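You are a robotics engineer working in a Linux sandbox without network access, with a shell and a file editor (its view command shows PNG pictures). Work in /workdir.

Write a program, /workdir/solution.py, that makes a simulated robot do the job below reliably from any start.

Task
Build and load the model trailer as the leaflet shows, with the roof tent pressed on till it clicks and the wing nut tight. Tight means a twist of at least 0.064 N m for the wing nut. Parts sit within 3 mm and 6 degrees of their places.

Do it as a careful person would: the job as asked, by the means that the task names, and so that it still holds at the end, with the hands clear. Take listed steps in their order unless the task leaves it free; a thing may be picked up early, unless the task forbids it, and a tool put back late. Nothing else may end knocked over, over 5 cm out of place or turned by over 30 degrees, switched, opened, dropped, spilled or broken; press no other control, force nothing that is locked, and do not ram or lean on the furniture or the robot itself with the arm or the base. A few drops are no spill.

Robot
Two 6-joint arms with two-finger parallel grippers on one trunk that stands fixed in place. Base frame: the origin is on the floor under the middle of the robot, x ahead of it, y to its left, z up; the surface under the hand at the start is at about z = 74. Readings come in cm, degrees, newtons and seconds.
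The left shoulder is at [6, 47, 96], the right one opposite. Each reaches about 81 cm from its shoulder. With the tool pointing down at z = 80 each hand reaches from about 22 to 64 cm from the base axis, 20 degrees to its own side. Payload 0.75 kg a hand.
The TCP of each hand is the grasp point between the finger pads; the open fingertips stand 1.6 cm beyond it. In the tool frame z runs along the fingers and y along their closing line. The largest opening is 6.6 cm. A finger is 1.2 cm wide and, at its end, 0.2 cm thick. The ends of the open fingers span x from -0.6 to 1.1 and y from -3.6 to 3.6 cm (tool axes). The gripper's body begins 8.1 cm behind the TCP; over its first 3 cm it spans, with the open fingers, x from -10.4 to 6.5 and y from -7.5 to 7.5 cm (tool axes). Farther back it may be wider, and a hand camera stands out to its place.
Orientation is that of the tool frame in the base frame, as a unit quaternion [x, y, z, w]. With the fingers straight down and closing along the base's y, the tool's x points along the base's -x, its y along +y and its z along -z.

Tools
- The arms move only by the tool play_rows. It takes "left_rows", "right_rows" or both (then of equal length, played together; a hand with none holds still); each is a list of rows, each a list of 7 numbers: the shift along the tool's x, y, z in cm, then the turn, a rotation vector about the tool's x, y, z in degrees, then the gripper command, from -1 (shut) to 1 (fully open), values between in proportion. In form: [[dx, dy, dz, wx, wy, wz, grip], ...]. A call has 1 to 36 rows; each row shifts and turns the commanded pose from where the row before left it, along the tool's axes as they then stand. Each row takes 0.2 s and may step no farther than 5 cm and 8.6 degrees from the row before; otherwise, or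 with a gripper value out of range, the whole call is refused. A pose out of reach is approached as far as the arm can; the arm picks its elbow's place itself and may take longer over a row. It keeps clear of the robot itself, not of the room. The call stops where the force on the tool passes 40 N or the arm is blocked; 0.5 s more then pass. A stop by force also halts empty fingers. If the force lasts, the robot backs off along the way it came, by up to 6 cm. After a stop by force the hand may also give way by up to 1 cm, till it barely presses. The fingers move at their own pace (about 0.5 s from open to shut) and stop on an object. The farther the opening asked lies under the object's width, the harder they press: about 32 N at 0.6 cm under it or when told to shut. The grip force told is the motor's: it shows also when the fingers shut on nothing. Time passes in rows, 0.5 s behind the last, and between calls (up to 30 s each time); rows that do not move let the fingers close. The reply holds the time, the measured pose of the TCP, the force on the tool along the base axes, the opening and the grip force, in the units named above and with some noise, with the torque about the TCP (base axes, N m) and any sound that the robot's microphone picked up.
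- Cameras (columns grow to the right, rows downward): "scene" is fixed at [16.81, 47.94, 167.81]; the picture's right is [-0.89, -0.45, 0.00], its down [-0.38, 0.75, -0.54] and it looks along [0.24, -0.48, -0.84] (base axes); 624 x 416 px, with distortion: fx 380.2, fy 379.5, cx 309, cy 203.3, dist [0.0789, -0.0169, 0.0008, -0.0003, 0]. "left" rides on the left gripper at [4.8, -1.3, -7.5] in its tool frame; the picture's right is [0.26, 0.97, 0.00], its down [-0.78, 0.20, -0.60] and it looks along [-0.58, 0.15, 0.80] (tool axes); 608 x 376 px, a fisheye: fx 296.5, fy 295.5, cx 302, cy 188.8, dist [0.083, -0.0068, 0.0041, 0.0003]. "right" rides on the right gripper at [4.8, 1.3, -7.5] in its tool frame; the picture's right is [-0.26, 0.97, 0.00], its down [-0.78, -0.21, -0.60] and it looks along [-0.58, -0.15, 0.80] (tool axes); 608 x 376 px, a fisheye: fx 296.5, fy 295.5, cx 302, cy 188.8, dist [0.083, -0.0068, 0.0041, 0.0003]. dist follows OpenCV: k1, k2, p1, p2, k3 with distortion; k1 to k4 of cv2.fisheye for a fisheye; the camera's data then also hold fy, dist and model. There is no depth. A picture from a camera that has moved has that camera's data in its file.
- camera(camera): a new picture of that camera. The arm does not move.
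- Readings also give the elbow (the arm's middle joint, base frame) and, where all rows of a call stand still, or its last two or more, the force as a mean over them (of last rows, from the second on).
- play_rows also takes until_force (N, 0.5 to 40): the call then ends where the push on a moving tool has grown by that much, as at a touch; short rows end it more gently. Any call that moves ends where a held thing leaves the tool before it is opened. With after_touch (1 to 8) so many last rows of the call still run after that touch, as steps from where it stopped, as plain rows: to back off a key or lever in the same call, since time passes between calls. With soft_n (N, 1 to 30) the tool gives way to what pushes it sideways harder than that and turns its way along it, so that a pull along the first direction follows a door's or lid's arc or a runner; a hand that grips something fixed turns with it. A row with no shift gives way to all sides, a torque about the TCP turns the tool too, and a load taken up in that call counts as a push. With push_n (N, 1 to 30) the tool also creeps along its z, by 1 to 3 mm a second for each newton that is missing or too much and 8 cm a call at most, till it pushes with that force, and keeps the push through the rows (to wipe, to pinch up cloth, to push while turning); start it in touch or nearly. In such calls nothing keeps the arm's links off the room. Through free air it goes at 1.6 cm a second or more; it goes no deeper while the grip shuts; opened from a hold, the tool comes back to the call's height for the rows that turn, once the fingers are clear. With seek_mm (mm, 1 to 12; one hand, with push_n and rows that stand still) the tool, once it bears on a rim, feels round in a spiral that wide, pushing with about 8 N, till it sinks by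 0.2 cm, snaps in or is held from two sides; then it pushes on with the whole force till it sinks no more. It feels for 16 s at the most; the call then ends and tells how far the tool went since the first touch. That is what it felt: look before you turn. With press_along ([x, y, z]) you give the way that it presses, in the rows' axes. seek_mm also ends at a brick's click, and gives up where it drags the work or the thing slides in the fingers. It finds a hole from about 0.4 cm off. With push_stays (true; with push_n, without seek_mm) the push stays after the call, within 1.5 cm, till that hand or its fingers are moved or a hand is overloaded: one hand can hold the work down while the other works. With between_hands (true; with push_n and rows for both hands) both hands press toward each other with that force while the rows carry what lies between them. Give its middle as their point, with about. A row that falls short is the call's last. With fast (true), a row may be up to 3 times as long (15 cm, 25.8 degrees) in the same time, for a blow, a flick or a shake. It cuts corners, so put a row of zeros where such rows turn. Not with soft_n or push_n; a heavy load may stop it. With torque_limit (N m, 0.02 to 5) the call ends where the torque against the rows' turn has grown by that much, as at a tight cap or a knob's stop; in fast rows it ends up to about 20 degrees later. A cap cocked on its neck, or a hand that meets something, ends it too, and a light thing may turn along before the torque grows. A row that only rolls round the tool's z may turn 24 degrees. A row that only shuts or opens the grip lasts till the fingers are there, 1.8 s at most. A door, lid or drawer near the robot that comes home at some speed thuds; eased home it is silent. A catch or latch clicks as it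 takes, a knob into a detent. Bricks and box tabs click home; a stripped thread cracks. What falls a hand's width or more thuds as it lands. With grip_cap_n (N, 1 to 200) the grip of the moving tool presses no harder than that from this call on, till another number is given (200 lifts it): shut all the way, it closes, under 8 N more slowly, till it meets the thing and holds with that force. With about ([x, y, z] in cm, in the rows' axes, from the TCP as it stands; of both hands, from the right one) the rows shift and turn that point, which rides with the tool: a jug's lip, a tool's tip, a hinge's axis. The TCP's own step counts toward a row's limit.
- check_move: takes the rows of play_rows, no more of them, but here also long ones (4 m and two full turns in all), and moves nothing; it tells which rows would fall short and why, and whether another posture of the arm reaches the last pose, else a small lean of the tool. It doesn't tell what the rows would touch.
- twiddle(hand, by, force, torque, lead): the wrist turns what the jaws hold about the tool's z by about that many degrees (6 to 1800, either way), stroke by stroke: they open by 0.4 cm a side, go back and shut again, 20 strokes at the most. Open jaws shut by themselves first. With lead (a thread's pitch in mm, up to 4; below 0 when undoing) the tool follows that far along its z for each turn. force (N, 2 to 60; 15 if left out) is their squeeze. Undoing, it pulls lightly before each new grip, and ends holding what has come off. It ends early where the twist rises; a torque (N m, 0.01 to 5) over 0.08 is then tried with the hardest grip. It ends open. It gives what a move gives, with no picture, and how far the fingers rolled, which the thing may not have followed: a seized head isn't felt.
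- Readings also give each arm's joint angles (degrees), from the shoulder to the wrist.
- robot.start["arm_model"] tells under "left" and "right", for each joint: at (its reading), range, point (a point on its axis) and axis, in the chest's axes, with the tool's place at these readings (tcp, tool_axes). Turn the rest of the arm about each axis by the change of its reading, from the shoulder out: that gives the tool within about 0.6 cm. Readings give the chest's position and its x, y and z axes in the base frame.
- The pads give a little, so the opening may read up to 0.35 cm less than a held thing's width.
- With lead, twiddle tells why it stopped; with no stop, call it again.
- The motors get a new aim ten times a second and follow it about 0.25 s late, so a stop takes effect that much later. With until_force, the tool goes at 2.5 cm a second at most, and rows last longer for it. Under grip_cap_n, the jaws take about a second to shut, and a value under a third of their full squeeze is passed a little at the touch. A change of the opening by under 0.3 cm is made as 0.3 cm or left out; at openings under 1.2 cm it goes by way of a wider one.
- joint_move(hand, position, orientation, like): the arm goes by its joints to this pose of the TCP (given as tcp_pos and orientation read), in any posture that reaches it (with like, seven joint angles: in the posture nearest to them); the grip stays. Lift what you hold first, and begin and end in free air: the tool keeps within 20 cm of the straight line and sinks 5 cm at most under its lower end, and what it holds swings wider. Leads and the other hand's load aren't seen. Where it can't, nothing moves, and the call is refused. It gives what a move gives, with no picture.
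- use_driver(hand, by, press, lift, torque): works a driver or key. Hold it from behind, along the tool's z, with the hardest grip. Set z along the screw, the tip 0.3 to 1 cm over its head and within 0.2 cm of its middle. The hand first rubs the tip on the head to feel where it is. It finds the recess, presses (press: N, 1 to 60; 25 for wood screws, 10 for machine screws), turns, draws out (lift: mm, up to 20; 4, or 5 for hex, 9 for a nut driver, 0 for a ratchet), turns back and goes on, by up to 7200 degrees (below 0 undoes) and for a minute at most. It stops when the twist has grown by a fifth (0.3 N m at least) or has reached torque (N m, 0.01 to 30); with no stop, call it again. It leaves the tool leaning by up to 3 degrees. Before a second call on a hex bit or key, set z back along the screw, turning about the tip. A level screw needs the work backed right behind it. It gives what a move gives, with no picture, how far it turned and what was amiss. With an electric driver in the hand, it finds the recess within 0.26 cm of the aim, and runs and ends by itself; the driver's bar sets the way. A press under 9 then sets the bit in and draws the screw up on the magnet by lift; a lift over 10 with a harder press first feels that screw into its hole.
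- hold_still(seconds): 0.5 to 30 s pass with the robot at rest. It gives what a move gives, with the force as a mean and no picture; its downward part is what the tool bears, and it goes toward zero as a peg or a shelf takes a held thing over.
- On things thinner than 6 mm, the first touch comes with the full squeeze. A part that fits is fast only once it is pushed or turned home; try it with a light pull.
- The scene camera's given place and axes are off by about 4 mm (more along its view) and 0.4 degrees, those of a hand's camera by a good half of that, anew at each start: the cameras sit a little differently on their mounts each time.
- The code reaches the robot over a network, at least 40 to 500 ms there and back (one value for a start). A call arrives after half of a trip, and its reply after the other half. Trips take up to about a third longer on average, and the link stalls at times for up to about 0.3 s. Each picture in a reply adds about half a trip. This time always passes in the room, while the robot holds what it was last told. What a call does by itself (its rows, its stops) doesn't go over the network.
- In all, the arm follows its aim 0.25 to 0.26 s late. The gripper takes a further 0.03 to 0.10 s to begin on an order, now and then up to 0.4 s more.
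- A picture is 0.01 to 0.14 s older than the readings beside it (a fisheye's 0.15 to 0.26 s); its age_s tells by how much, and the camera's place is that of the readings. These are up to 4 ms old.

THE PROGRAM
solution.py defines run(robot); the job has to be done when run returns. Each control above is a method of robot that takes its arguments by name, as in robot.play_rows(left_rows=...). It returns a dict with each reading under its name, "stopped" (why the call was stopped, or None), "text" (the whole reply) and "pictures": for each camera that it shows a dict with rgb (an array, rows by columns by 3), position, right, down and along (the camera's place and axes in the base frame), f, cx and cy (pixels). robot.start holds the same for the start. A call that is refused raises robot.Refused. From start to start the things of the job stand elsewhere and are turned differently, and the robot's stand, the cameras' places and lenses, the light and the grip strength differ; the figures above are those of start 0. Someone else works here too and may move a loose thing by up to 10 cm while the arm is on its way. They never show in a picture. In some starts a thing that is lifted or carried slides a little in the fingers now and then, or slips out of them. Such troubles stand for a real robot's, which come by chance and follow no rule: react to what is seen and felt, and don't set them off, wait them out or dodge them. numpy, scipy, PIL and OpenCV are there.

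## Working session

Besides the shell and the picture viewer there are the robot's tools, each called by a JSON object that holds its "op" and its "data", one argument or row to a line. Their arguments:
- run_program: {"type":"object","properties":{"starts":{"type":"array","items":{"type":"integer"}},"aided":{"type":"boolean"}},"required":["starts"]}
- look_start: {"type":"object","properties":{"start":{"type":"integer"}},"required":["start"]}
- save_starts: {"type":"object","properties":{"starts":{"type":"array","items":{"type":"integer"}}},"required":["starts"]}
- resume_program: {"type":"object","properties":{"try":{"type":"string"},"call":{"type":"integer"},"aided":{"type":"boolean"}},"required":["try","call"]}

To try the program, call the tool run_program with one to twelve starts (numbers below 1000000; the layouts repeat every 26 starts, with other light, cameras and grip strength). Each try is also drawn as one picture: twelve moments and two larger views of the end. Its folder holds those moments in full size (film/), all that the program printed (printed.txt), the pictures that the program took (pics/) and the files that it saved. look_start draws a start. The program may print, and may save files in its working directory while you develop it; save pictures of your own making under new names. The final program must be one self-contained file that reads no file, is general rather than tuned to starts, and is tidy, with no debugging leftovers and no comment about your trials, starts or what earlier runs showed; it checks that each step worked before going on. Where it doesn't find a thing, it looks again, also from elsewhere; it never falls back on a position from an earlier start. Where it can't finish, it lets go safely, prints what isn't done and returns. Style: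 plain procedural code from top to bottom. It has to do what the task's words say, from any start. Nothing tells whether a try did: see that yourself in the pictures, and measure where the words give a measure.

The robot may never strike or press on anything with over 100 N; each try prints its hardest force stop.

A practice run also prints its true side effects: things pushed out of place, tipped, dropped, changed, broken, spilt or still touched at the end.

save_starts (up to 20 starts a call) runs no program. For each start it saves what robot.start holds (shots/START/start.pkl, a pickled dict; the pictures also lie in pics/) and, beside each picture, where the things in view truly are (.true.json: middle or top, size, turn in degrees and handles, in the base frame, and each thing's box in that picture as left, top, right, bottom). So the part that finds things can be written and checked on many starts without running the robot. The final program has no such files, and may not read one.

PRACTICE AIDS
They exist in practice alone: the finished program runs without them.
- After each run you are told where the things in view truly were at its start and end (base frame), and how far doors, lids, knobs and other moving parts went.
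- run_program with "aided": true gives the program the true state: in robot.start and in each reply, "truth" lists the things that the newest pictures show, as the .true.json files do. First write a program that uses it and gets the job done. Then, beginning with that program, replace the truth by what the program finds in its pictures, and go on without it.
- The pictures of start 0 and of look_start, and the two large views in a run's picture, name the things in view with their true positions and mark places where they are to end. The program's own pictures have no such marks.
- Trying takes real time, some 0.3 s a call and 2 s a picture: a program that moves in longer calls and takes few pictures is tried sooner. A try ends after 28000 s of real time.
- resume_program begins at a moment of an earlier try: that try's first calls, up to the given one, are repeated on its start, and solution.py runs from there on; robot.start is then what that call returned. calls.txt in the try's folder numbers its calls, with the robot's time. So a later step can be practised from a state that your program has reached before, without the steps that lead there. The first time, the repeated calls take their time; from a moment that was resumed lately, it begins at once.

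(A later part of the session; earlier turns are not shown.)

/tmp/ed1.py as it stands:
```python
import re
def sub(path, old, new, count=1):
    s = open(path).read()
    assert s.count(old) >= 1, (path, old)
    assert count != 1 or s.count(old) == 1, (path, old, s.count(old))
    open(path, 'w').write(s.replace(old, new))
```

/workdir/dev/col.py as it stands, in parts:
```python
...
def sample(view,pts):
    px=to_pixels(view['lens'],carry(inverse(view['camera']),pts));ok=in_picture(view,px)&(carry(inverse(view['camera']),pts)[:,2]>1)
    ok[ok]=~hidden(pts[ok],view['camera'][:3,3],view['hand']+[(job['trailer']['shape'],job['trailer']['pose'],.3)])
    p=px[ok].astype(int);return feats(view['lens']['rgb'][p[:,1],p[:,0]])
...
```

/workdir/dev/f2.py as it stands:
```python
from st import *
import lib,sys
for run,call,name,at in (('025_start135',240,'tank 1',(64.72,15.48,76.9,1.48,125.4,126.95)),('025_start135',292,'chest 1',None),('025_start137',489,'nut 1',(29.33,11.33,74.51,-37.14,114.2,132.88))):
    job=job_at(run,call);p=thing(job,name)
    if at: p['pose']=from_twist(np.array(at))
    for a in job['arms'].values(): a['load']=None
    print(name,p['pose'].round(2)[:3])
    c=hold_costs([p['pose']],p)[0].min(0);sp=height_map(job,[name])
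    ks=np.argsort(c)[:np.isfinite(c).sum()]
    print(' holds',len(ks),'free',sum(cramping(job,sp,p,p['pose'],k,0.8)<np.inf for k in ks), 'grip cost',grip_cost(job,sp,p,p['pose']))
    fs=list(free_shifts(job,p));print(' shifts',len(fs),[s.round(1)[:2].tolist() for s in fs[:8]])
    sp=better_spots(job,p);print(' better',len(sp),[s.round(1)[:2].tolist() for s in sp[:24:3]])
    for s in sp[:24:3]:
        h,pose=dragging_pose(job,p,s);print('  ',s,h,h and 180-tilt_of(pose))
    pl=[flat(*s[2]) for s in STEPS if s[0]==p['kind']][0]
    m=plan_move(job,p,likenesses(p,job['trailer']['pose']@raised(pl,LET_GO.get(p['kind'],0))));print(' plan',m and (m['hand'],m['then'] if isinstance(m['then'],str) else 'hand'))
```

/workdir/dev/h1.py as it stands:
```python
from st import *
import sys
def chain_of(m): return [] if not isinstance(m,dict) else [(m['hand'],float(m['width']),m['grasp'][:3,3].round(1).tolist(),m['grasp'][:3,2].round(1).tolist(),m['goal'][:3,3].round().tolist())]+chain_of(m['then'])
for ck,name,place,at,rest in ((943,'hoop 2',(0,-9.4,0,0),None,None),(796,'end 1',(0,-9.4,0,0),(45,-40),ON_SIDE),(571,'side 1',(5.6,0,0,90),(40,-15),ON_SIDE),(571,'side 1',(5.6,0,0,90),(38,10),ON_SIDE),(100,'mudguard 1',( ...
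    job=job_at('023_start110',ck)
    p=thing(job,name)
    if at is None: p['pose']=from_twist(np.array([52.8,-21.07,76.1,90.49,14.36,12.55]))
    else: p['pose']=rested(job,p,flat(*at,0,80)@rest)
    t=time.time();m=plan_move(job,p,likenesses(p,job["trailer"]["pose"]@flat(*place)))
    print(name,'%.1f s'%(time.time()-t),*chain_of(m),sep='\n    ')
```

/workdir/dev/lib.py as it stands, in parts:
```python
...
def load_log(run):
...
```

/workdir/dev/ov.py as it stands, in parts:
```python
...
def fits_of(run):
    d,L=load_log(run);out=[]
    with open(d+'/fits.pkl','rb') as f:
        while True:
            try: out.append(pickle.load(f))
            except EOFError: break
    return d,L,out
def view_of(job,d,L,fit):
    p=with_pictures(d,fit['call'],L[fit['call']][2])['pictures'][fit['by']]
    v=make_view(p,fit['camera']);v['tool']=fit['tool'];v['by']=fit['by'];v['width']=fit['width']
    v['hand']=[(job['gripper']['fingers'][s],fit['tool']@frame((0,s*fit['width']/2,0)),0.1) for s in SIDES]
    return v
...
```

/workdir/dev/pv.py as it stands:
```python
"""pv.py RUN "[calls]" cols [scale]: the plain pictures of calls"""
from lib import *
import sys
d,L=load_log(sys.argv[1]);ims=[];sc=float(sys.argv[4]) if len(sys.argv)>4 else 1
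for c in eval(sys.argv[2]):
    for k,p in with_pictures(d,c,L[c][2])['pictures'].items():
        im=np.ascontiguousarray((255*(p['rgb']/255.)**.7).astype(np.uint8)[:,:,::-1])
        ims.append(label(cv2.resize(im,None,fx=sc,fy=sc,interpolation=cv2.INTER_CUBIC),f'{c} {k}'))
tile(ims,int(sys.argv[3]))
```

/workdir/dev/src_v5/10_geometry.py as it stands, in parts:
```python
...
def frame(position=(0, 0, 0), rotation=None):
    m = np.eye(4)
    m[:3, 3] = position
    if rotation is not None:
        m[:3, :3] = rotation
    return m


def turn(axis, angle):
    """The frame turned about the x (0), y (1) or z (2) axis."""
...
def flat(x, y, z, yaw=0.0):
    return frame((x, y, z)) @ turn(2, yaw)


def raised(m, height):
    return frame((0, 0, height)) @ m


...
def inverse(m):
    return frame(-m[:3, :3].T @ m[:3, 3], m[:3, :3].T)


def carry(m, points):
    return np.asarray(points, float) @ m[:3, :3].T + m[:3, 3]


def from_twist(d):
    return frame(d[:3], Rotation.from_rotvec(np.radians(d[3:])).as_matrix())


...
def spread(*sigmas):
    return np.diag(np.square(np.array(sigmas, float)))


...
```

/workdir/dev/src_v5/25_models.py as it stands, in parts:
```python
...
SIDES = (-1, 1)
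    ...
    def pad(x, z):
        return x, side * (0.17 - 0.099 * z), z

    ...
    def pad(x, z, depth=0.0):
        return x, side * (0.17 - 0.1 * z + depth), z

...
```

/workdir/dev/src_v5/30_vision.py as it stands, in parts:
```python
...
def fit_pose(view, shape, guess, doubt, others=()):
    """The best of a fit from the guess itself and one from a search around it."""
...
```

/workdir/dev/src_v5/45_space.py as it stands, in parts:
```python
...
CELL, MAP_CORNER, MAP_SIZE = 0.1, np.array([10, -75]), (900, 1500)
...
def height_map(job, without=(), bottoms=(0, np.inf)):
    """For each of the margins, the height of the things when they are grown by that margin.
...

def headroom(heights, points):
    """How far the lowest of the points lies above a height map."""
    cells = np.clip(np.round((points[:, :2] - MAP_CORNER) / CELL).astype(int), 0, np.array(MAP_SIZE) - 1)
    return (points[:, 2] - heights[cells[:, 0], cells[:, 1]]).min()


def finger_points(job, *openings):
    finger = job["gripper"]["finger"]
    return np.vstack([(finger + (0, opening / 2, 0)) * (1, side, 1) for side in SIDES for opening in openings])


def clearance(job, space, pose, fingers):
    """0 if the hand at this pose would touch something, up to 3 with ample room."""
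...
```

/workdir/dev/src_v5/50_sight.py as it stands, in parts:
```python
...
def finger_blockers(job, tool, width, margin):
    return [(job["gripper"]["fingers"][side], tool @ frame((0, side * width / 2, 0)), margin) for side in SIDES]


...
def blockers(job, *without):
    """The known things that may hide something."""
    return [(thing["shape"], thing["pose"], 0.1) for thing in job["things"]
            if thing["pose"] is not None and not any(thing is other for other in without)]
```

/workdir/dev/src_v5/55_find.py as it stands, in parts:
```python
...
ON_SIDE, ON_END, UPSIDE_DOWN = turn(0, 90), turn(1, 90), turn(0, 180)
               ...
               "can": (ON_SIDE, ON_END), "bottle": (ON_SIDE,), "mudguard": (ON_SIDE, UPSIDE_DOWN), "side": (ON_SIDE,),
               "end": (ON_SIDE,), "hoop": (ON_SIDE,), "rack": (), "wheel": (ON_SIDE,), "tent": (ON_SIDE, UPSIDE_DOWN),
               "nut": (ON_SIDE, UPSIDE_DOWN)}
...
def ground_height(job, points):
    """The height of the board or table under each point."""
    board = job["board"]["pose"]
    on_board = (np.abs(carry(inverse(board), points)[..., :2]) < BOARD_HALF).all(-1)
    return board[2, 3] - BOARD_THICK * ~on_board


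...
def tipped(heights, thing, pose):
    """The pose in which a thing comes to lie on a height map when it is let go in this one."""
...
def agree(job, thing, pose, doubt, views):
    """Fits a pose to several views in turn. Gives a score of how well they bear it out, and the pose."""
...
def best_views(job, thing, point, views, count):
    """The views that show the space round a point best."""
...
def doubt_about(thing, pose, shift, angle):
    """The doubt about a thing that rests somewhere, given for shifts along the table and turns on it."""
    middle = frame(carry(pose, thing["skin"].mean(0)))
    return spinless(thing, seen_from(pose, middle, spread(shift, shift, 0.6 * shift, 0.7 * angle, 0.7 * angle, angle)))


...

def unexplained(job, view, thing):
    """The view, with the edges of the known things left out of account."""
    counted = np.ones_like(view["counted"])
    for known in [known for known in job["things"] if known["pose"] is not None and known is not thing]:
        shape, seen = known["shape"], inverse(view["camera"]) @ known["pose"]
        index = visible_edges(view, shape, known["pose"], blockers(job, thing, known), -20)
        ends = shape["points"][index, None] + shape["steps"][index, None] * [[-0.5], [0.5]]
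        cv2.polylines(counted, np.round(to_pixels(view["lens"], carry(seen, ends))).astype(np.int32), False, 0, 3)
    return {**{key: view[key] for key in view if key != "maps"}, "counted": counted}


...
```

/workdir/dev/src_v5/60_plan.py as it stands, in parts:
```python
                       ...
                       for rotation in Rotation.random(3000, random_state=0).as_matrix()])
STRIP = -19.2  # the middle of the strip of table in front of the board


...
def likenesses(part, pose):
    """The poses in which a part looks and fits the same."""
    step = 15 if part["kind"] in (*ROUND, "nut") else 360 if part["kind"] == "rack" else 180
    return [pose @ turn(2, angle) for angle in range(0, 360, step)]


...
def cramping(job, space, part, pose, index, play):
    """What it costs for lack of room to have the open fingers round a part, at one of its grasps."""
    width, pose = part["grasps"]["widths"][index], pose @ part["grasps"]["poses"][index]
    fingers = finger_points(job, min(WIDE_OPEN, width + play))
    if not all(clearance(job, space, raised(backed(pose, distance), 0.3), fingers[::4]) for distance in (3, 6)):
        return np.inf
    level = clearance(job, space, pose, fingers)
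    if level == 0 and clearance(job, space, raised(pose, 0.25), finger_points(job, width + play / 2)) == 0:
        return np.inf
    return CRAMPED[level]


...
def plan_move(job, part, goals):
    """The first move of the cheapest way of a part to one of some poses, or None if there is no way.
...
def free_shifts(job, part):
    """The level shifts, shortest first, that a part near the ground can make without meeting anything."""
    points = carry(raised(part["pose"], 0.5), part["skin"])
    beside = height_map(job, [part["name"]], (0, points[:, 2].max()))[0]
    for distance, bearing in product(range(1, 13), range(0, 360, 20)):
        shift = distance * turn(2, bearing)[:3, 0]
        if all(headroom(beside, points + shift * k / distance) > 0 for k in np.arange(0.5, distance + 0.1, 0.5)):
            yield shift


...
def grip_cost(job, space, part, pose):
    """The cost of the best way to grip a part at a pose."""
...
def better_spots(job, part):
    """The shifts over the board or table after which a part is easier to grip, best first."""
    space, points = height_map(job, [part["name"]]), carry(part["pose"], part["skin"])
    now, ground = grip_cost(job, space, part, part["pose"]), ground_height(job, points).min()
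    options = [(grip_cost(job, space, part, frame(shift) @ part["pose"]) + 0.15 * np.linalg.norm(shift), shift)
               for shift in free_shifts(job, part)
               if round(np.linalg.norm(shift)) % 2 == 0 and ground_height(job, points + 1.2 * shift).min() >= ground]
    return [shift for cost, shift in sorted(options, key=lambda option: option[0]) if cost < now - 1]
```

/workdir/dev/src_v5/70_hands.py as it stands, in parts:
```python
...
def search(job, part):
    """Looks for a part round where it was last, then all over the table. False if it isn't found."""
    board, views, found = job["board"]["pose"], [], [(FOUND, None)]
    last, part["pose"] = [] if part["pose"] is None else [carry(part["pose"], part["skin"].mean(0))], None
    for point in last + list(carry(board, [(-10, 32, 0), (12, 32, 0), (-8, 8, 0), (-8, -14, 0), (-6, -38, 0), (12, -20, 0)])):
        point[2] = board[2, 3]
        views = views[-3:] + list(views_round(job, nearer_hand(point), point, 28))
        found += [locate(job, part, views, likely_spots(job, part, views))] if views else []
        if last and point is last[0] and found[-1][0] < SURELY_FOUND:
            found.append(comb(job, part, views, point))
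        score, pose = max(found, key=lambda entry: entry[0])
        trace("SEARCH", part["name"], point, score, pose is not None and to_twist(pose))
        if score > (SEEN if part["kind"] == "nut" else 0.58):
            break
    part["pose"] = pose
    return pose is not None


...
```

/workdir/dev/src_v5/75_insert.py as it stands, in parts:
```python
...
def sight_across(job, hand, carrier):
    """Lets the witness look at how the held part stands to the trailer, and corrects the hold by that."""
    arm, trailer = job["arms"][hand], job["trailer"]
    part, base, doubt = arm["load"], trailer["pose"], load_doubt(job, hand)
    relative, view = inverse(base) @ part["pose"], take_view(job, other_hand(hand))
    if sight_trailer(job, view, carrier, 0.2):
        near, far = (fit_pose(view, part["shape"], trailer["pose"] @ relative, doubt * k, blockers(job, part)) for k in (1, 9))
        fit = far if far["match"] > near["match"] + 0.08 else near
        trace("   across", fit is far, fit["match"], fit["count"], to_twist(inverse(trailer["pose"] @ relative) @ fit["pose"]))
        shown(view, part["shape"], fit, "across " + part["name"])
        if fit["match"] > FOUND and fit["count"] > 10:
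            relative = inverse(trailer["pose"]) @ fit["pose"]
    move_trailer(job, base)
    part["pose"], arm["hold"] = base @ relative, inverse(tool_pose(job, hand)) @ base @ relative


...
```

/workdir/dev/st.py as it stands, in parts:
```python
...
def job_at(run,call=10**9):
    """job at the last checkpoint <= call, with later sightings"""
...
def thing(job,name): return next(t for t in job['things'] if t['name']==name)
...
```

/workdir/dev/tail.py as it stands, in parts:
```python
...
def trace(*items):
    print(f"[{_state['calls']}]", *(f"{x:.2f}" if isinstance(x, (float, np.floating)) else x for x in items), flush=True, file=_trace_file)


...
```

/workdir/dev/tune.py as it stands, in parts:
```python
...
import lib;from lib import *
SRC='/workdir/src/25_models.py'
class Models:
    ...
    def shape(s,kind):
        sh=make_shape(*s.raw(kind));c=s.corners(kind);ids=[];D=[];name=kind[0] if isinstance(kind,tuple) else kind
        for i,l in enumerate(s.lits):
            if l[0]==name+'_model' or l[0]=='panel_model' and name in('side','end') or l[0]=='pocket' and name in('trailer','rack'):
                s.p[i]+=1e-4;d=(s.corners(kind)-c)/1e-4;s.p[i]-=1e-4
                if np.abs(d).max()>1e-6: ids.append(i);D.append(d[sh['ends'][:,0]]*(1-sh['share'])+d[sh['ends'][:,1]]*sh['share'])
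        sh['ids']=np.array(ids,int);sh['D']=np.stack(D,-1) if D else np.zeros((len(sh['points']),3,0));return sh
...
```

View /workdir/v/a.png

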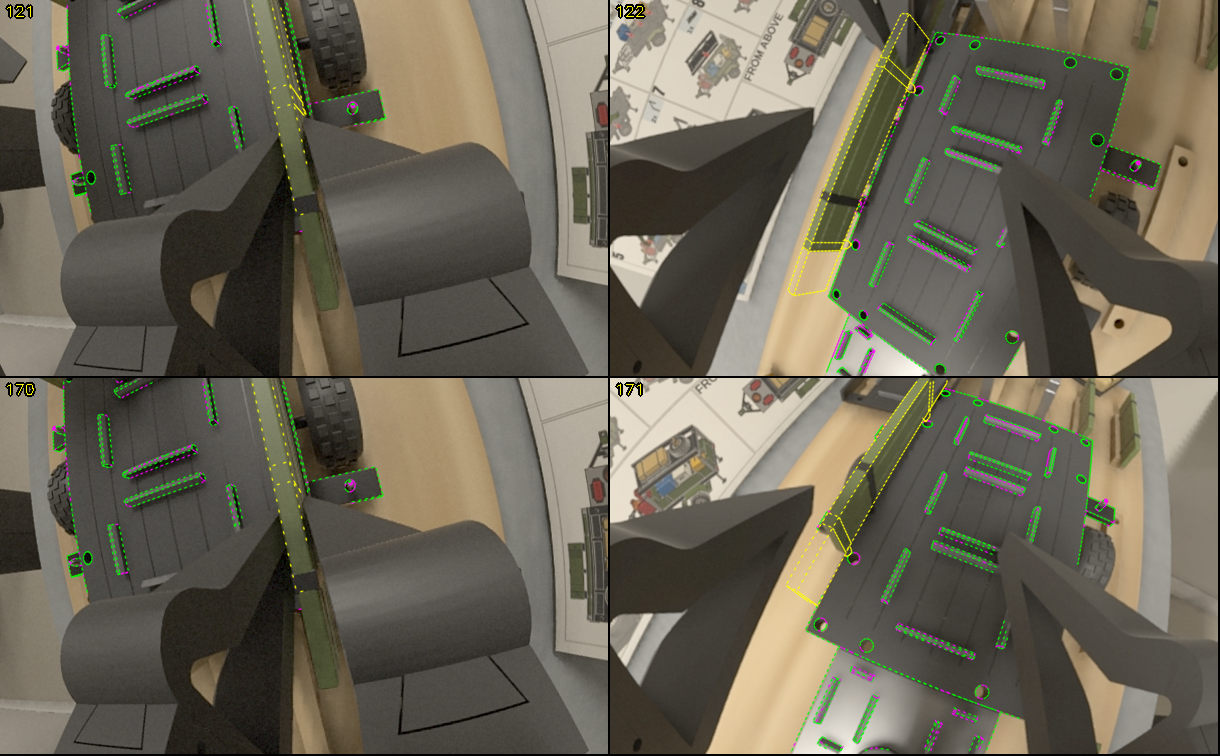

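```bash
cd /workdir/dev; cat > g1.py <<'EOF'
from ov import *
import random
def test(run,calls=None,n=8):
    d,L,F=fits_of(run);job=job_at(run,40)
    fs=[f for f in F if f['label'].startswith(('across side','across end')) and (calls is None or f['call'] in calls)]
    random.seed(0)
    for f in (fs if calls else random.sample(fs,min(n,len(fs)))):
        v=view_of(job,d,L,f)
        for t in job['things']: t['pose'],t['seat']=f['things'][t['name']]
        p=thing(job,f['label'].split(' ',1)[1])
        lf=[g for g in F if g['call']<f['call'] and g['label'].startswith('load')][-1]
        v['hand']+=[(job['gripper']['housing'],lf['tool'],0),*finger_blockers(job,lf['tool'],0.5,0.3)]
        doubt=spread(0.3,0.2,0.3,4,2,1.5)
        out=[]
        for s in (0,-2.4,-1.6,-0.8,0.8,1.6,2.4):
            g=fit_pose(v,p['shape'],f['pose']@frame((s,0,0)),doubt,blockers(job,p))
            out.append('%.2f(%.1f)'%(g['match'],(inverse(f['pose'])@g['pose'])[0,3]))
        print(run,f['call'],p['name'],'%.2f'%f['match'],*out)
test('025_start136',[116,122,165,171,252,262,256])
for r in ('024_start116','024_start119','024_start120','024_start125'): test(r,n=5)
EOF
python3 g1.py
```

```text
025_start136 116 side 1 0.57 0.58(0.0) 0.50(-2.2) 0.51(-1.3) 0.55(-0.6) 0.58(1.0) 0.66(1.8) 0.89(3.0)
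025_start136 122 side 1 0.61 0.61(0.0) 0.52(-2.6) 0.53(-1.6) 0.57(-0.6) 0.61(0.7) 0.66(1.6) 0.75(2.5)
025_start136 165 side 1 0.56 0.57(-0.0) 0.47(-2.4) 0.50(-1.7) 0.54(-0.6) 0.58(0.9) 0.61(1.4) 0.88(3.0)
025_start136 171 side 1 0.65 0.65(-0.1) 0.54(-2.4) 0.56(-1.5) 0.62(-0.7) 0.64(0.8) 0.66(1.7) 0.89(2.8)
024_start116 566 end 2 0.77 0.76(0.0) 0.39(-2.3) 0.43(-1.8) 0.78(0.0) 0.76(0.0) 0.57(1.7) 0.55(2.6)
024_start116 499 side 2 0.85 0.86(0.1) 0.68(-2.8) 0.59(-1.6) 0.85(-0.0) 0.86(0.1) 0.57(1.6) 0.51(2.7)
024_start116 557 end 2 0.72 0.76(0.0) 0.40(-2.2) 0.42(-1.7) 0.72(0.0) 0.53(0.6) 0.58(1.7) 0.62(2.4)
024_start116 456 side 1 0.76 0.76(-0.0) 0.50(-2.9) 0.46(-1.4) 0.77(-0.1) 0.76(0.0) 0.47(1.5) 0.55(2.7)
024_start116 466 side 1 0.82 0.83(-0.0) 0.58(-2.9) 0.52(-1.6) 0.85(-0.1) 0.82(0.1) 0.53(1.0) 0.54(2.4)
024_start119 804 end 2 0.77 0.77(0.0) 0.52(-2.2) 0.50(-1.7) 0.76(0.0) 0.76(0.1) 0.53(1.7) 0.50(2.4)
024_start119 814 end 2 0.74 0.76(0.1) 0.64(-2.3) 0.69(-1.6) 0.77(0.0) 0.76(0.1) 0.60(0.8) 0.53(2.5)
024_start119 642 side 1 0.86 0.86(-0.0) 0.64(-3.0) 0.67(-1.5) 0.71(-0.5) 0.86(0.0) 0.63(1.3) 0.60(2.7)
024_start119 688 side 2 0.79 0.80(0.0) 0.67(-3.0) 0.70(-1.5) 0.71(-0.5) 0.80(0.0) 0.61(1.5) 0.60(2.4)
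024_start119 721 side 2 0.80 0.82(0.0) 0.66(-2.4) 0.70(-1.5) 0.73(-0.5) 0.72(0.6) 0.67(1.4) 0.63(2.8)
024_start120 909 end 2 0.87 0.88(0.0) 0.48(-2.3) 0.52(-1.7) 0.88(0.0) 0.88(0.1) 0.55(1.7) 0.55(2.6)
024_start120 928 end 2 0.84 0.88(0.0) 0.53(-2.3) 0.60(-1.7) 0.88(0.0) 0.72(0.4) 0.58(1.7) 0.60(2.6)
024_start120 766 side 1 0.90 0.90(0.0) 0.47(-3.0) 0.47(-1.4) 0.90(-0.0) 0.75(0.6) 0.66(1.7) 0.70(2.8)
024_start120 841 side 2 0.85 0.85(-0.0) 0.53(-2.4) 0.73(-0.6) 0.86(-0.0) 0.85(0.0) 0.60(1.2) 0.55(2.4)
024_start120 961 end 1 0.73 0.78(0.0) 0.56(-2.3) 0.55(-1.7) 0.74(-0.0) 0.72(0.1) 0.46(1.8) 0.47(2.3)
024_start125 576 end 1 0.73 0.74(0.0) 0.54(-2.3) 0.53(-1.7) 0.74(-0.0) 0.72(0.0) 0.52(1.8) 0.50(2.2)
024_start125 582 end 1 0.76 0.76(-0.0) 0.56(-2.3) 0.58(-1.7) 0.74(-0.0) 0.73(0.0) 0.57(1.8) 0.55(2.2)
024_start125 519 side 2 0.88 0.89(0.0) 0.61(-2.8) 0.52(-1.5) 0.89(-0.0) 0.89(0.1) 0.58(1.5) 0.59(2.5)
024_start125 480 side 1 0.88 0.88(0.0) 0.66(-3.1) 0.58(-1.6) 0.88(0.0) 0.72(0.6) 0.60(1.7) 0.61(2.6)
024_start125 509 side 2 0.78 0.78(0.0) 0.53(-3.0) 0.53(-1.2) 0.78(-0.0) 0.77(0.0) 0.61(0.6) 0.49(2.4)
```

```bash
cd /workdir/dev; cat > multi.py <<'EOF'
import subprocess,cv2,numpy as np,sys
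from lib import *
ims=[]
for run,first,n in eval(sys.argv[1]):
    d,L=load_log(run)
    calls=[k for k in range(first,len(L)) if L[k][0]=='camera'][:n]
    print(run,calls,subprocess.run(['python3','pv.py',run,str(calls),str(n),sys.argv[2]],capture_output=True,text=True).stderr[-200:])
    ims.append(cv2.imread('/workdir/v/a.png'))
w=max(i.shape[1] for i in ims)
cv2.imwrite('/workdir/v/a.png',np.vstack([np.pad(i,((0,0),(0,w-i.shape[1]),(0,0))) for i in ims]))
EOF
python3 multi.py "[('025_start131',310,3),('025_start130',410,3),('025_start139',425,3),('025_start136',1508,3)]" 0.8
```

```text
025_start131 [316, 318, 320] 
025_start130 [416, 418, 420] 
025_start139 [432, 434, 436] 
025_start136 [1515, 1517, 1519] 
```

View /workdir/v/a.png

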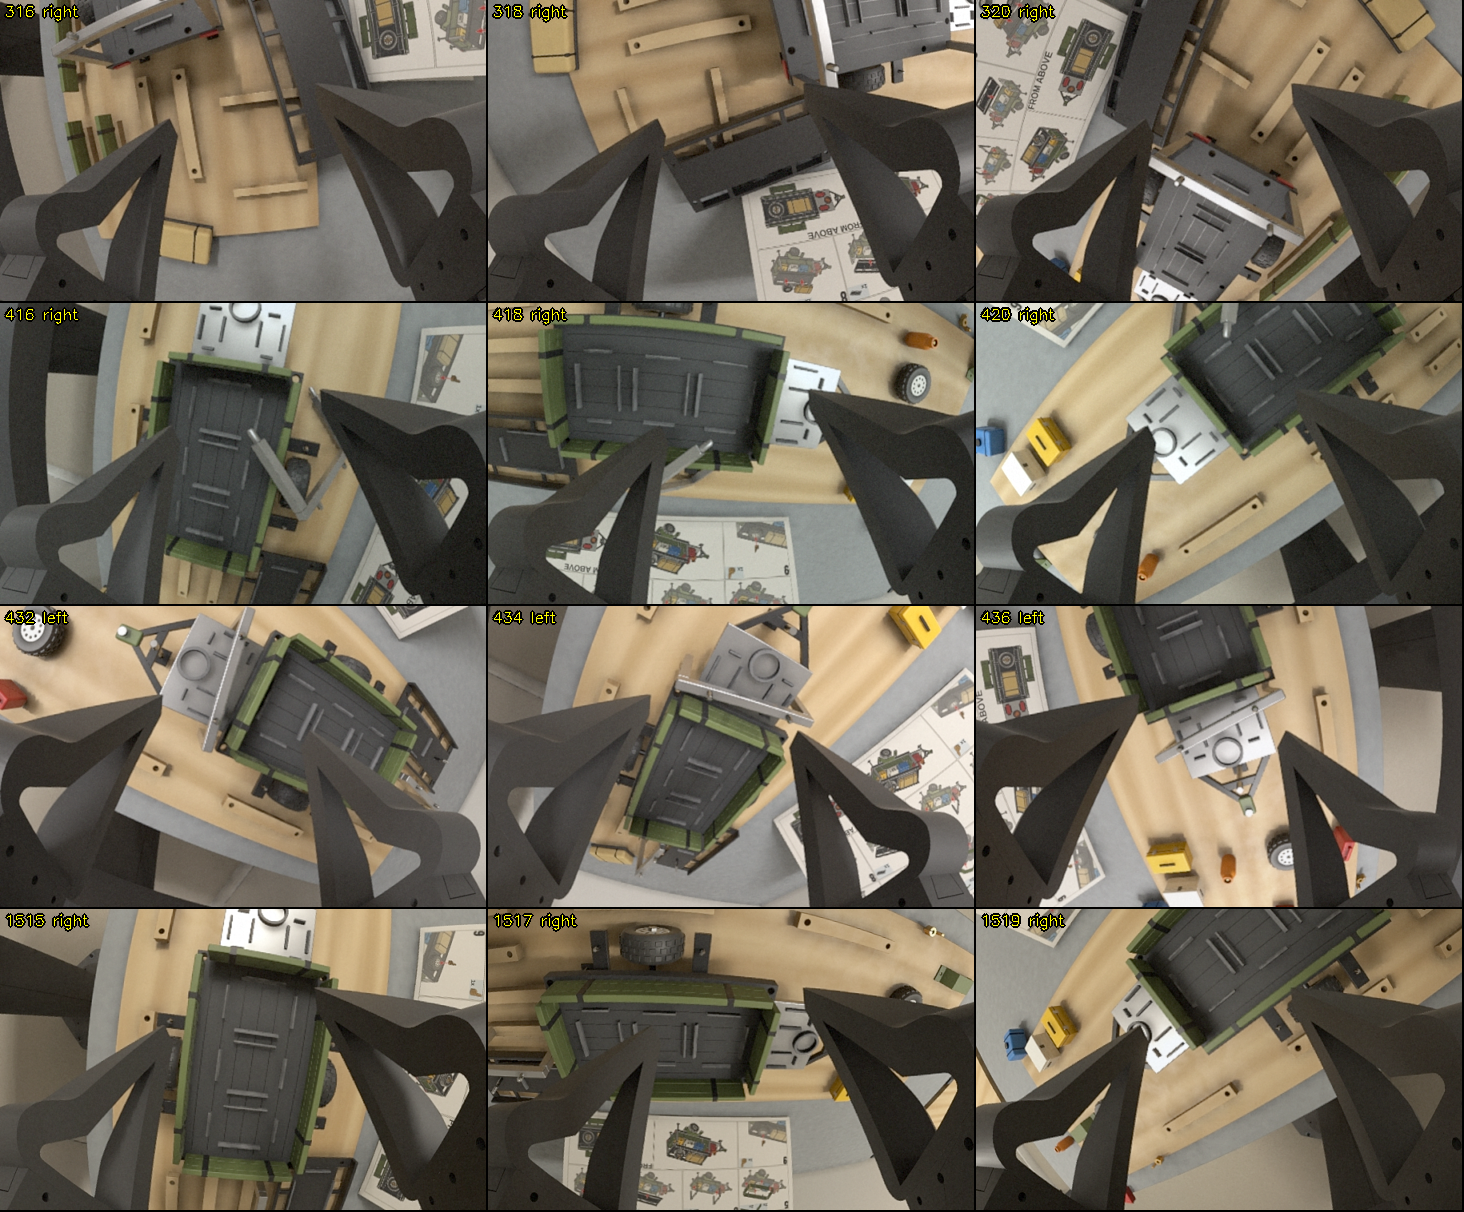

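```bash
cd /workdir; cat > /tmp/e.py <<'EOF'
exec(open('/tmp/ed1.py').read())
H, I, S, A, P, J, F, M = ('src/' + n for n in ('70_hands.py', '75_insert.py', '80_steps.py', '40_arms.py', '60_plan.py', '90_job.py', '55_find.py', '25_models.py'))
sub(F, '"rack": (), "wheel"', '"rack": (UPSIDE_DOWN,), "wheel"')
sub(F, '''def unexplained(job''', '''def lengthwise(thing, pose):
    """A long thing's edges fit anywhere along them: the poses farther along that are worth a try too."""
    size = np.ptp(thing["skin"], axis=0)
    slides = [side * 0.9 * k for k in range(1, 5) for side in SIDES] if size.max() > 9.5 else []
    return [pose @ frame(slide * np.eye(3)[size.argmax()]) for slide in slides]


def unexplained(job''')
sub(H, '''        score, pose = max(found, key=lambda entry: entry[0])
        trace("SEARCH"''', '''        score, pose = max(found, key=lambda entry: entry[0])
        for guess in [] if pose is None else lengthwise(part, pose):
            near = best_views(job, part, carry(guess, part["skin"].mean(0)), views, 3)
            found.append(agree(job, part, guess, doubt_about(part, guess, 0.35, 4), near))
        score, pose = max(found, key=lambda entry: entry[0])
        trace("SEARCH"''')
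sub(I, '''        near, far = (fit_pose(view, part["shape"], trailer["pose"] @ relative, doubt * k, blockers(job, part)) for k in (1, 9))
        fit = far if far["match"] > near["match"] + 0.08 else near
        trace("   across", fit is far, ''', '''        guess, others = trailer["pose"] @ relative, blockers(job, part)
        fit, wider = (fit_pose(view, part["shape"], guess, doubt * k, others) for k in (1, 9))
        fit = wider if wider["match"] > fit["match"] + 0.08 else fit
        for guess in lengthwise(part, guess) if fit["match"] < 0.68 and part["kind"] in ("side", "end") else ():
            slid = fit_pose(view, part["shape"], guess, 9 * doubt, others)
            fit = slid if slid["match"] > max(0.75, fit["match"] + 0.1) else fit
        trace("   across", fit is wider, ''')
sub(P, '''    level = clearance(job, space, pose, fingers)
''', '''    between = carry(pose, finger_points(job, 0, width / 2)[::3])
    between = between[between[:, 2] > carry(pose @ inverse(part["grasps"]["poses"][index]), part["skin"])[:, 2].max() + 1.5]
    if len(between) and headroom(space[0], between) < 0:
        return np.inf
    level = clearance(job, space, pose, fingers)
''')
sub(P, '''    """The level shifts, shortest first, that a part near the ground can make without meeting anything."""
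    points = carry(raised(part["pose"], 0.5), part["skin"])
    beside = height_map(job, [part["name"]], (0, points[:, 2].max()))[0]
    for distance, bearing in product(range(1, 13), range(0, 360, 20)):
        shift = distance * turn(2, bearing)[:3, 0]
        if all(headroom(beside, points + shift * k / distance) > 0 for k in np.arange(0.5, distance + 0.1, 0.5)):
            yield shift
''', '''    """The level shifts, shortest first, that take a part near the ground to a free spot without pushing anything."""
    points = carry(raised(part["pose"], 0.5), part["skin"])
    beside = height_map(job, [part["name"]], (0, points[:, 2].max()))[0]
    touching = (heights_over(beside, points) < 0).sum()
    for distance, bearing in product(range(1, 13), range(0, 360, 20)):
        way = np.arange(distance, 0, -0.5)[:, None] * turn(2, bearing)[:3, 0]
        if headroom(beside, points + way[0]) > 0 and all((heights_over(beside, points + shift) < 0).sum() <= touching for shift in way):
            yield way[0]
''')
sub('src/45_space.py', '''def headroom(heights, points):
    """How far the lowest of the points lies above a height map."""
    cells = np.clip(np.round((points[:, :2] - MAP_CORNER) / CELL).astype(int), 0, np.array(MAP_SIZE) - 1)
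    return (points[:, 2] - heights[cells[:, 0], cells[:, 1]]).min()
''', '''def heights_over(heights, points):
    cells = np.clip(np.round((points[:, :2] - MAP_CORNER) / CELL).astype(int), 0, np.array(MAP_SIZE) - 1)
    return points[:, 2] - heights[cells[:, 0], cells[:, 1]]


def headroom(heights, points):
    """How far the lowest of the points lies above a height map."""
    return heights_over(heights, points).min()
''')
sub(P, '''    now, ground = grip_cost(job, space, part, part["pose"]), ground_height(job, points).min()
    options = [(grip_cost(job, space, part, frame(shift) @ part["pose"]) + 0.15 * np.linalg.norm(shift), shift)
               for shift in free_shifts(job, part)
               if round(np.linalg.norm(shift)) % 2 == 0 and ground_height(job, points + 1.2 * shift).min() >= ground]
    return [shift for cost, shift in sorted(options, key=lambda option: option[0]) if cost < now - 1]
''', '''    now, ground, options = grip_cost(job, space, part, part["pose"]), ground_height(job, points).min(), []
    for shift in free_shifts(job, part):
        distance, there = np.linalg.norm(shift), points + 1.2 * shift
        on_table = carry(inverse(job["board"]["pose"]), there)[:, 0].min() > TABLE_EDGE
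        if round(distance) % 2 == 0 and on_table and ground_height(job, there).min() >= ground:
            options.append((grip_cost(job, space, part, frame(shift) @ part["pose"]) + 0.15 * distance, shift))
    return [shift for cost, shift in sorted(options, key=lambda option: option[0]) if cost < now - 1]
''')
sub(P, '''STRIP = -19.2  # the middle of the strip of table in front of the board
''', '''TABLE_EDGE, STRIP = -21.0, -19.2  # along the board's x: the table's edge, and a line on the table before the board
''')
sub(P, '''    width, pose = part["grasps"]["widths"][index], pose @ part["grasps"]["poses"][index]
''', '''    top = carry(pose, part["skin"])[:, 2].max()
    width, pose = part["grasps"]["widths"][index], pose @ part["grasps"]["poses"][index]
''')
sub(P, '''    between = between[between[:, 2] > carry(pose @ inverse(part["grasps"]["poses"][index]), part["skin"])[:, 2].max() + 1.5]
    if len(between) and headroom(space[0], between) < 0:
''', '''    if np.any((between[:, 2] > top + 1.5) & (heights_over(space[0], between) < 0)):
''')
EOF
python3 /tmp/e.py && python3 build.py; cd dev; python3 f2.py; cat c1.py
```

```text
2699 lines
tank 1 [[-1.   -0.01  0.03 64.72]
 [ 0.03 -0.01  1.   15.48]
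 [-0.01  1.    0.01 76.9 ]]
 holds 14 free 0 grip cost inf
 shifts 98 [[-0.8, -0.6], [-0.5, -0.9], [-0.2, -1.0], [0.2, -1.0], [0.5, -0.9], [0.8, -0.6], [-1.9, -0.7], [-1.5, -1.3]]
 better 26 [[-5.6, 2.1], [-8.0, 0.0], [-12.0, 0.0], [-4.6, -3.9], [-1.0, -1.7], [-3.0, -5.2], [-6.1, -5.1], [-1.0, -5.9]]
   [-5.64  2.05  0.  ] left 40.0
   [-8.  0.  0.] left 40.0
   [-12.   0.   0.] left 40.0
   [-4.6  -3.86  0.  ] left 39.99999999999997
   [-1.   -1.73  0.  ] left 39.99999999999997
   [-3.  -5.2  0. ] left 39.99999999999997
   [-6.13 -5.14  0.  ] left 39.99999999999997
   [-1.04 -5.91  0.  ] left 39.99999999999997
 plan None
chest 1 [[ 1.   -0.01  0.   67.04]
 [ 0.01  1.    0.01 20.68]
 [-0.   -0.01  1.   74.82]]
 holds 38 free 0 grip cost inf
 shifts 88 [[0.8, 0.6], [0.5, 0.9], [0.2, 1.0], [-0.2, 1.0], [-0.5, 0.9], [-0.8, 0.6], [1.9, 0.7], [1.5, 1.3]]
 better 19 [[-2.0, 3.5], [-3.0, 5.2], [-1.0, 5.9], [-1.4, 7.9], [-1.7, 9.8], [-2.1, 11.8], [-1.0, 1.7]]
   [-2.    3.46  0.  ] left 40.0
   [-3.   5.2  0. ] left 40.0
   [-1.04  5.91  0.  ] left 40.0
   [-1.39  7.88  0.  ] left 40.0
   [-1.74  9.85  0.  ] left 40.0
   [-2.08 11.82  0.  ] left 40.0
   [-1.    1.73  0.  ] left 40.0
 plan None
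nut 1 [[-0.91 -0.28 -0.3  29.33]
 [-0.25 -0.19  0.95 11.33]
 [-0.32  0.94  0.1  74.51]]
 holds 11 free 3 grip cost 8.043052395312195
 shifts 101 [[-0.2, 1.0], [-0.5, 0.9], [-0.8, 0.6], [-0.9, 0.3], [-1.0, 0.0], [-0.9, -0.3], [-0.8, -0.6], [-0.5, -0.9]]
 better 0 []
 plan None
"""c1.py RUN part point "[calls]": comb on logged views"""
from ov import *
import lib
def logged_views(job,run,calls):
    d,L=load_log(run);views=[]
    for c in calls:
        last=next(L[i][2] for i in range(c,0,-1) if L[i][0]!='camera');h=L[c][1]['camera']
        p=with_pictures(d,c,L[c][2])['pictures'][h]
        views.append(aim_view(job,{**make_view(p,None),'by':h,'read':read_joints(last,h),'width':last[h+'_gripper_width']}))
    return views
if __name__=='__main__':
    run=sys.argv[1];calls=eval(sys.argv[4]);job=job_at(run,calls[0]);p=thing(job,sys.argv[2]);p['pose']=None
    views=logged_views(job,run,calls);point=np.array([*eval(sys.argv[3]),job['board']['pose'][2,3]])
    t=time.time();s,pose=locate(job,p,views,likely_spots(job,p,views));print('locate',s,time.time()-t)
    t=time.time();s2,pose2=comb(job,p,views,point);print('comb',s2,time.time()-t)
    tile([draw(v,[(p['shape'],q,c) for q,c in ((pose,(255,0,0)),(pose2,(0,255,255))) if q is not None],1) for v in views],2)
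```

```bash
cd /workdir; cat > /tmp/e.py <<'EOF'
exec(open('/tmp/ed1.py').read())
P='src/60_plan.py'
sub(P, '''            options.append((grip_cost(job, space, part, frame(shift) @ part["pose"]) + 0.15 * distance, shift))
''', '''            pose = raised(tipped(space[0], part, frame(shift) @ part["pose"]), 0.05)
            options.append((grip_cost(job, space, part, pose) + 0.15 * distance, shift))
''')
EOF
python3 /tmp/e.py; cd dev; time python3 f2.py | grep -v "^   \["; python3 - <<'EOF'
from st import *
job=job_at('025_start137',489);p=thing(job,'nut 1')
for a in job['arms'].values(): a['load']=None
p['pose']=from_twist(np.array((29.33,11.33,74.51,-37.14,114.2,132.88)))
sp=height_map(job,['nut 1'])
for s in ((-2,0,0),(-1.9,0.7,0),(-1.5,1.3,0),(-2,3.5,0)):
    q=tipped(sp[0],p,frame(s)@p['pose']);keep=p['pose'];p['pose']=q
    m=plan_move(job,p,likenesses(p,job['trailer']['pose']@flat(0,-5.22,10.45)))
    print(s,q[2].round(2),grip_cost(job,sp,p,q),m and m['then'] if not isinstance(m and m['then'],dict) else 'hand', carry(inverse(job['board']['pose']),carry(q,p['skin']))[:,0].min());p['pose']=keep
EOF
python3 c1.py 025_start131 "rack 1" "(54,-23)" "[316,318,320]" | tail -8
```

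```text
tank 1 [[-1.   -0.01  0.03 64.72]
 [ 0.03 -0.01  1.   15.48]
 [-0.01  1.    0.01 76.9 ]]
 holds 14 free 0 grip cost inf
 shifts 98 [[-0.8, -0.6], [-0.5, -0.9], [-0.2, -1.0], [0.2, -1.0], [0.5, -0.9], [0.8, -0.6], [-1.9, -0.7], [-1.5, -1.3]]
 better 26 [[-5.6, 2.1], [-8.0, 0.0], [-12.0, 0.0], [-4.6, -3.9], [-1.0, -1.7], [-3.0, -5.2], [0.3, -2.0], [-5.0, -8.7]]
 plan None
chest 1 [[ 1.   -0.01  0.   67.04]
 [ 0.01  1.    0.01 20.68]
 [-0.   -0.01  1.   74.82]]
 holds 38 free 0 grip cost inf
 shifts 88 [[0.8, 0.6], [0.5, 0.9], [0.2, 1.0], [-0.2, 1.0], [-0.5, 0.9], [-0.8, 0.6], [1.9, 0.7], [1.5, 1.3]]
 better 18 [[-2.0, 3.5], [-3.0, 5.2], [-1.0, 5.9], [-1.4, 7.9], [-1.7, 9.8], [-2.1, 11.8]]
 plan None
nut 1 [[-0.91 -0.28 -0.3  29.33]
 [-0.25 -0.19  0.95 11.33]
 [-0.32  0.94  0.1  74.51]]
 holds 11 free 3 grip cost 8.043052395312195
 shifts 101 [[-0.2, 1.0], [-0.5, 0.9], [-0.8, 0.6], [-0.9, 0.3], [-1.0, 0.0], [-0.9, -0.3], [-0.8, -0.6], [-0.5, -0.9]]
 better 0 []
 plan None
(-2, 0, 0) [-0.16  0.97 -0.17 74.64] 7.991435718776896 None -20.947003887728872
(-1.9, 0.7, 0) [-0.16  0.97 -0.17 74.64] 7.991435718776896 None -20.84874962087946
(-1.5, 1.3, 0) [-0.16  0.97 -0.17 74.64] 7.84306934976728 None -20.450246940592812
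(-2, 3.5, 0) [-0.16  0.97 -0.17 74.64] 7.991435718776896 None -20.955730999143224
   comb rack 1 6 3 0.42 0.68 [ 63.49 -21.84  77.83 -15.16 174.87  -3.48]
   comb rack 1 6 3 0.38 0.38 [ 62.77 -23.06  78.16 175.15  15.61  22.55]
   comb rack 1 3 3 0.41 0.39 [ 63.42 -21.75  78.   177.08  15.33  13.59]
   comb rack 1 3 3 0.41 0.46 [ 63.27 -21.76  78.11 177.68  15.8   14.26]
   comb rack 1 3 3 0.42 0.52 [ 63.4  -21.76  78.05 177.99  15.96  12.75]
   comb rack 1 2 3 0.41 0.39 [ 63.42 -21.75  78.   177.08  15.33  13.59]
   comb rack 1 2 3 0.43 0.50 [ 63.41 -21.76  78.04 177.87  15.9   13.04]
comb 0.43841423712900435 72.84717845916748
real	0m21.592s
user	0m20.529s
sys	0m1.250s
```

View /workdir/v/a.png

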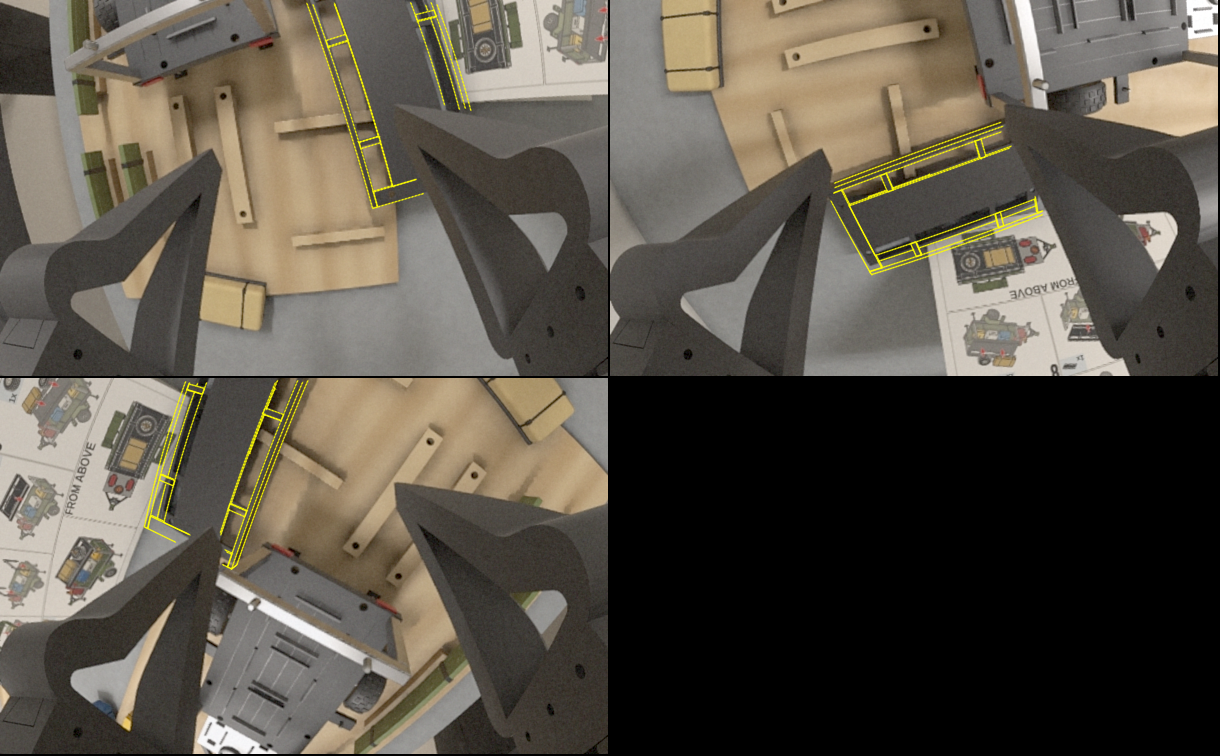

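```bash
cd /workdir; cat > /tmp/e.py <<'EOF'
exec(open('/tmp/ed1.py').read())
P='src/60_plan.py'
sub(P, '''            pose = raised(tipped(space[0], part, frame(shift) @ part["pose"]), 0.05)
            options.append((grip_cost(job, space, part, pose) + 0.15 * distance, shift))
''', '''            options.append((grip_cost(job, space, part, frame(shift) @ part["pose"]) + 0.15 * distance, shift))
''')
sub('src/55_find.py', '"rack": (UPSIDE_DOWN,), "wheel"', '"rack": (), "wheel"')
EOF
python3 /tmp/e.py; python3 build.py; cp -r src dev/src_v6; cd dev; python3 h1.py | grep -v "^    "
```

```text
2699 lines
  plan 19.22 [1] 80
hoop 2
  plan 19.92 [1] 12
end 1
  plan 20.87 [1] 12
side 1
  plan 18.32 [1] 64
side 1
mudguard 1
mudguard 1
  plan 16.02 [1] 80
cooler 1
  plan 17.76 [1] 100
tent 1
  plan 19.19 [1] 132
tent 1
```

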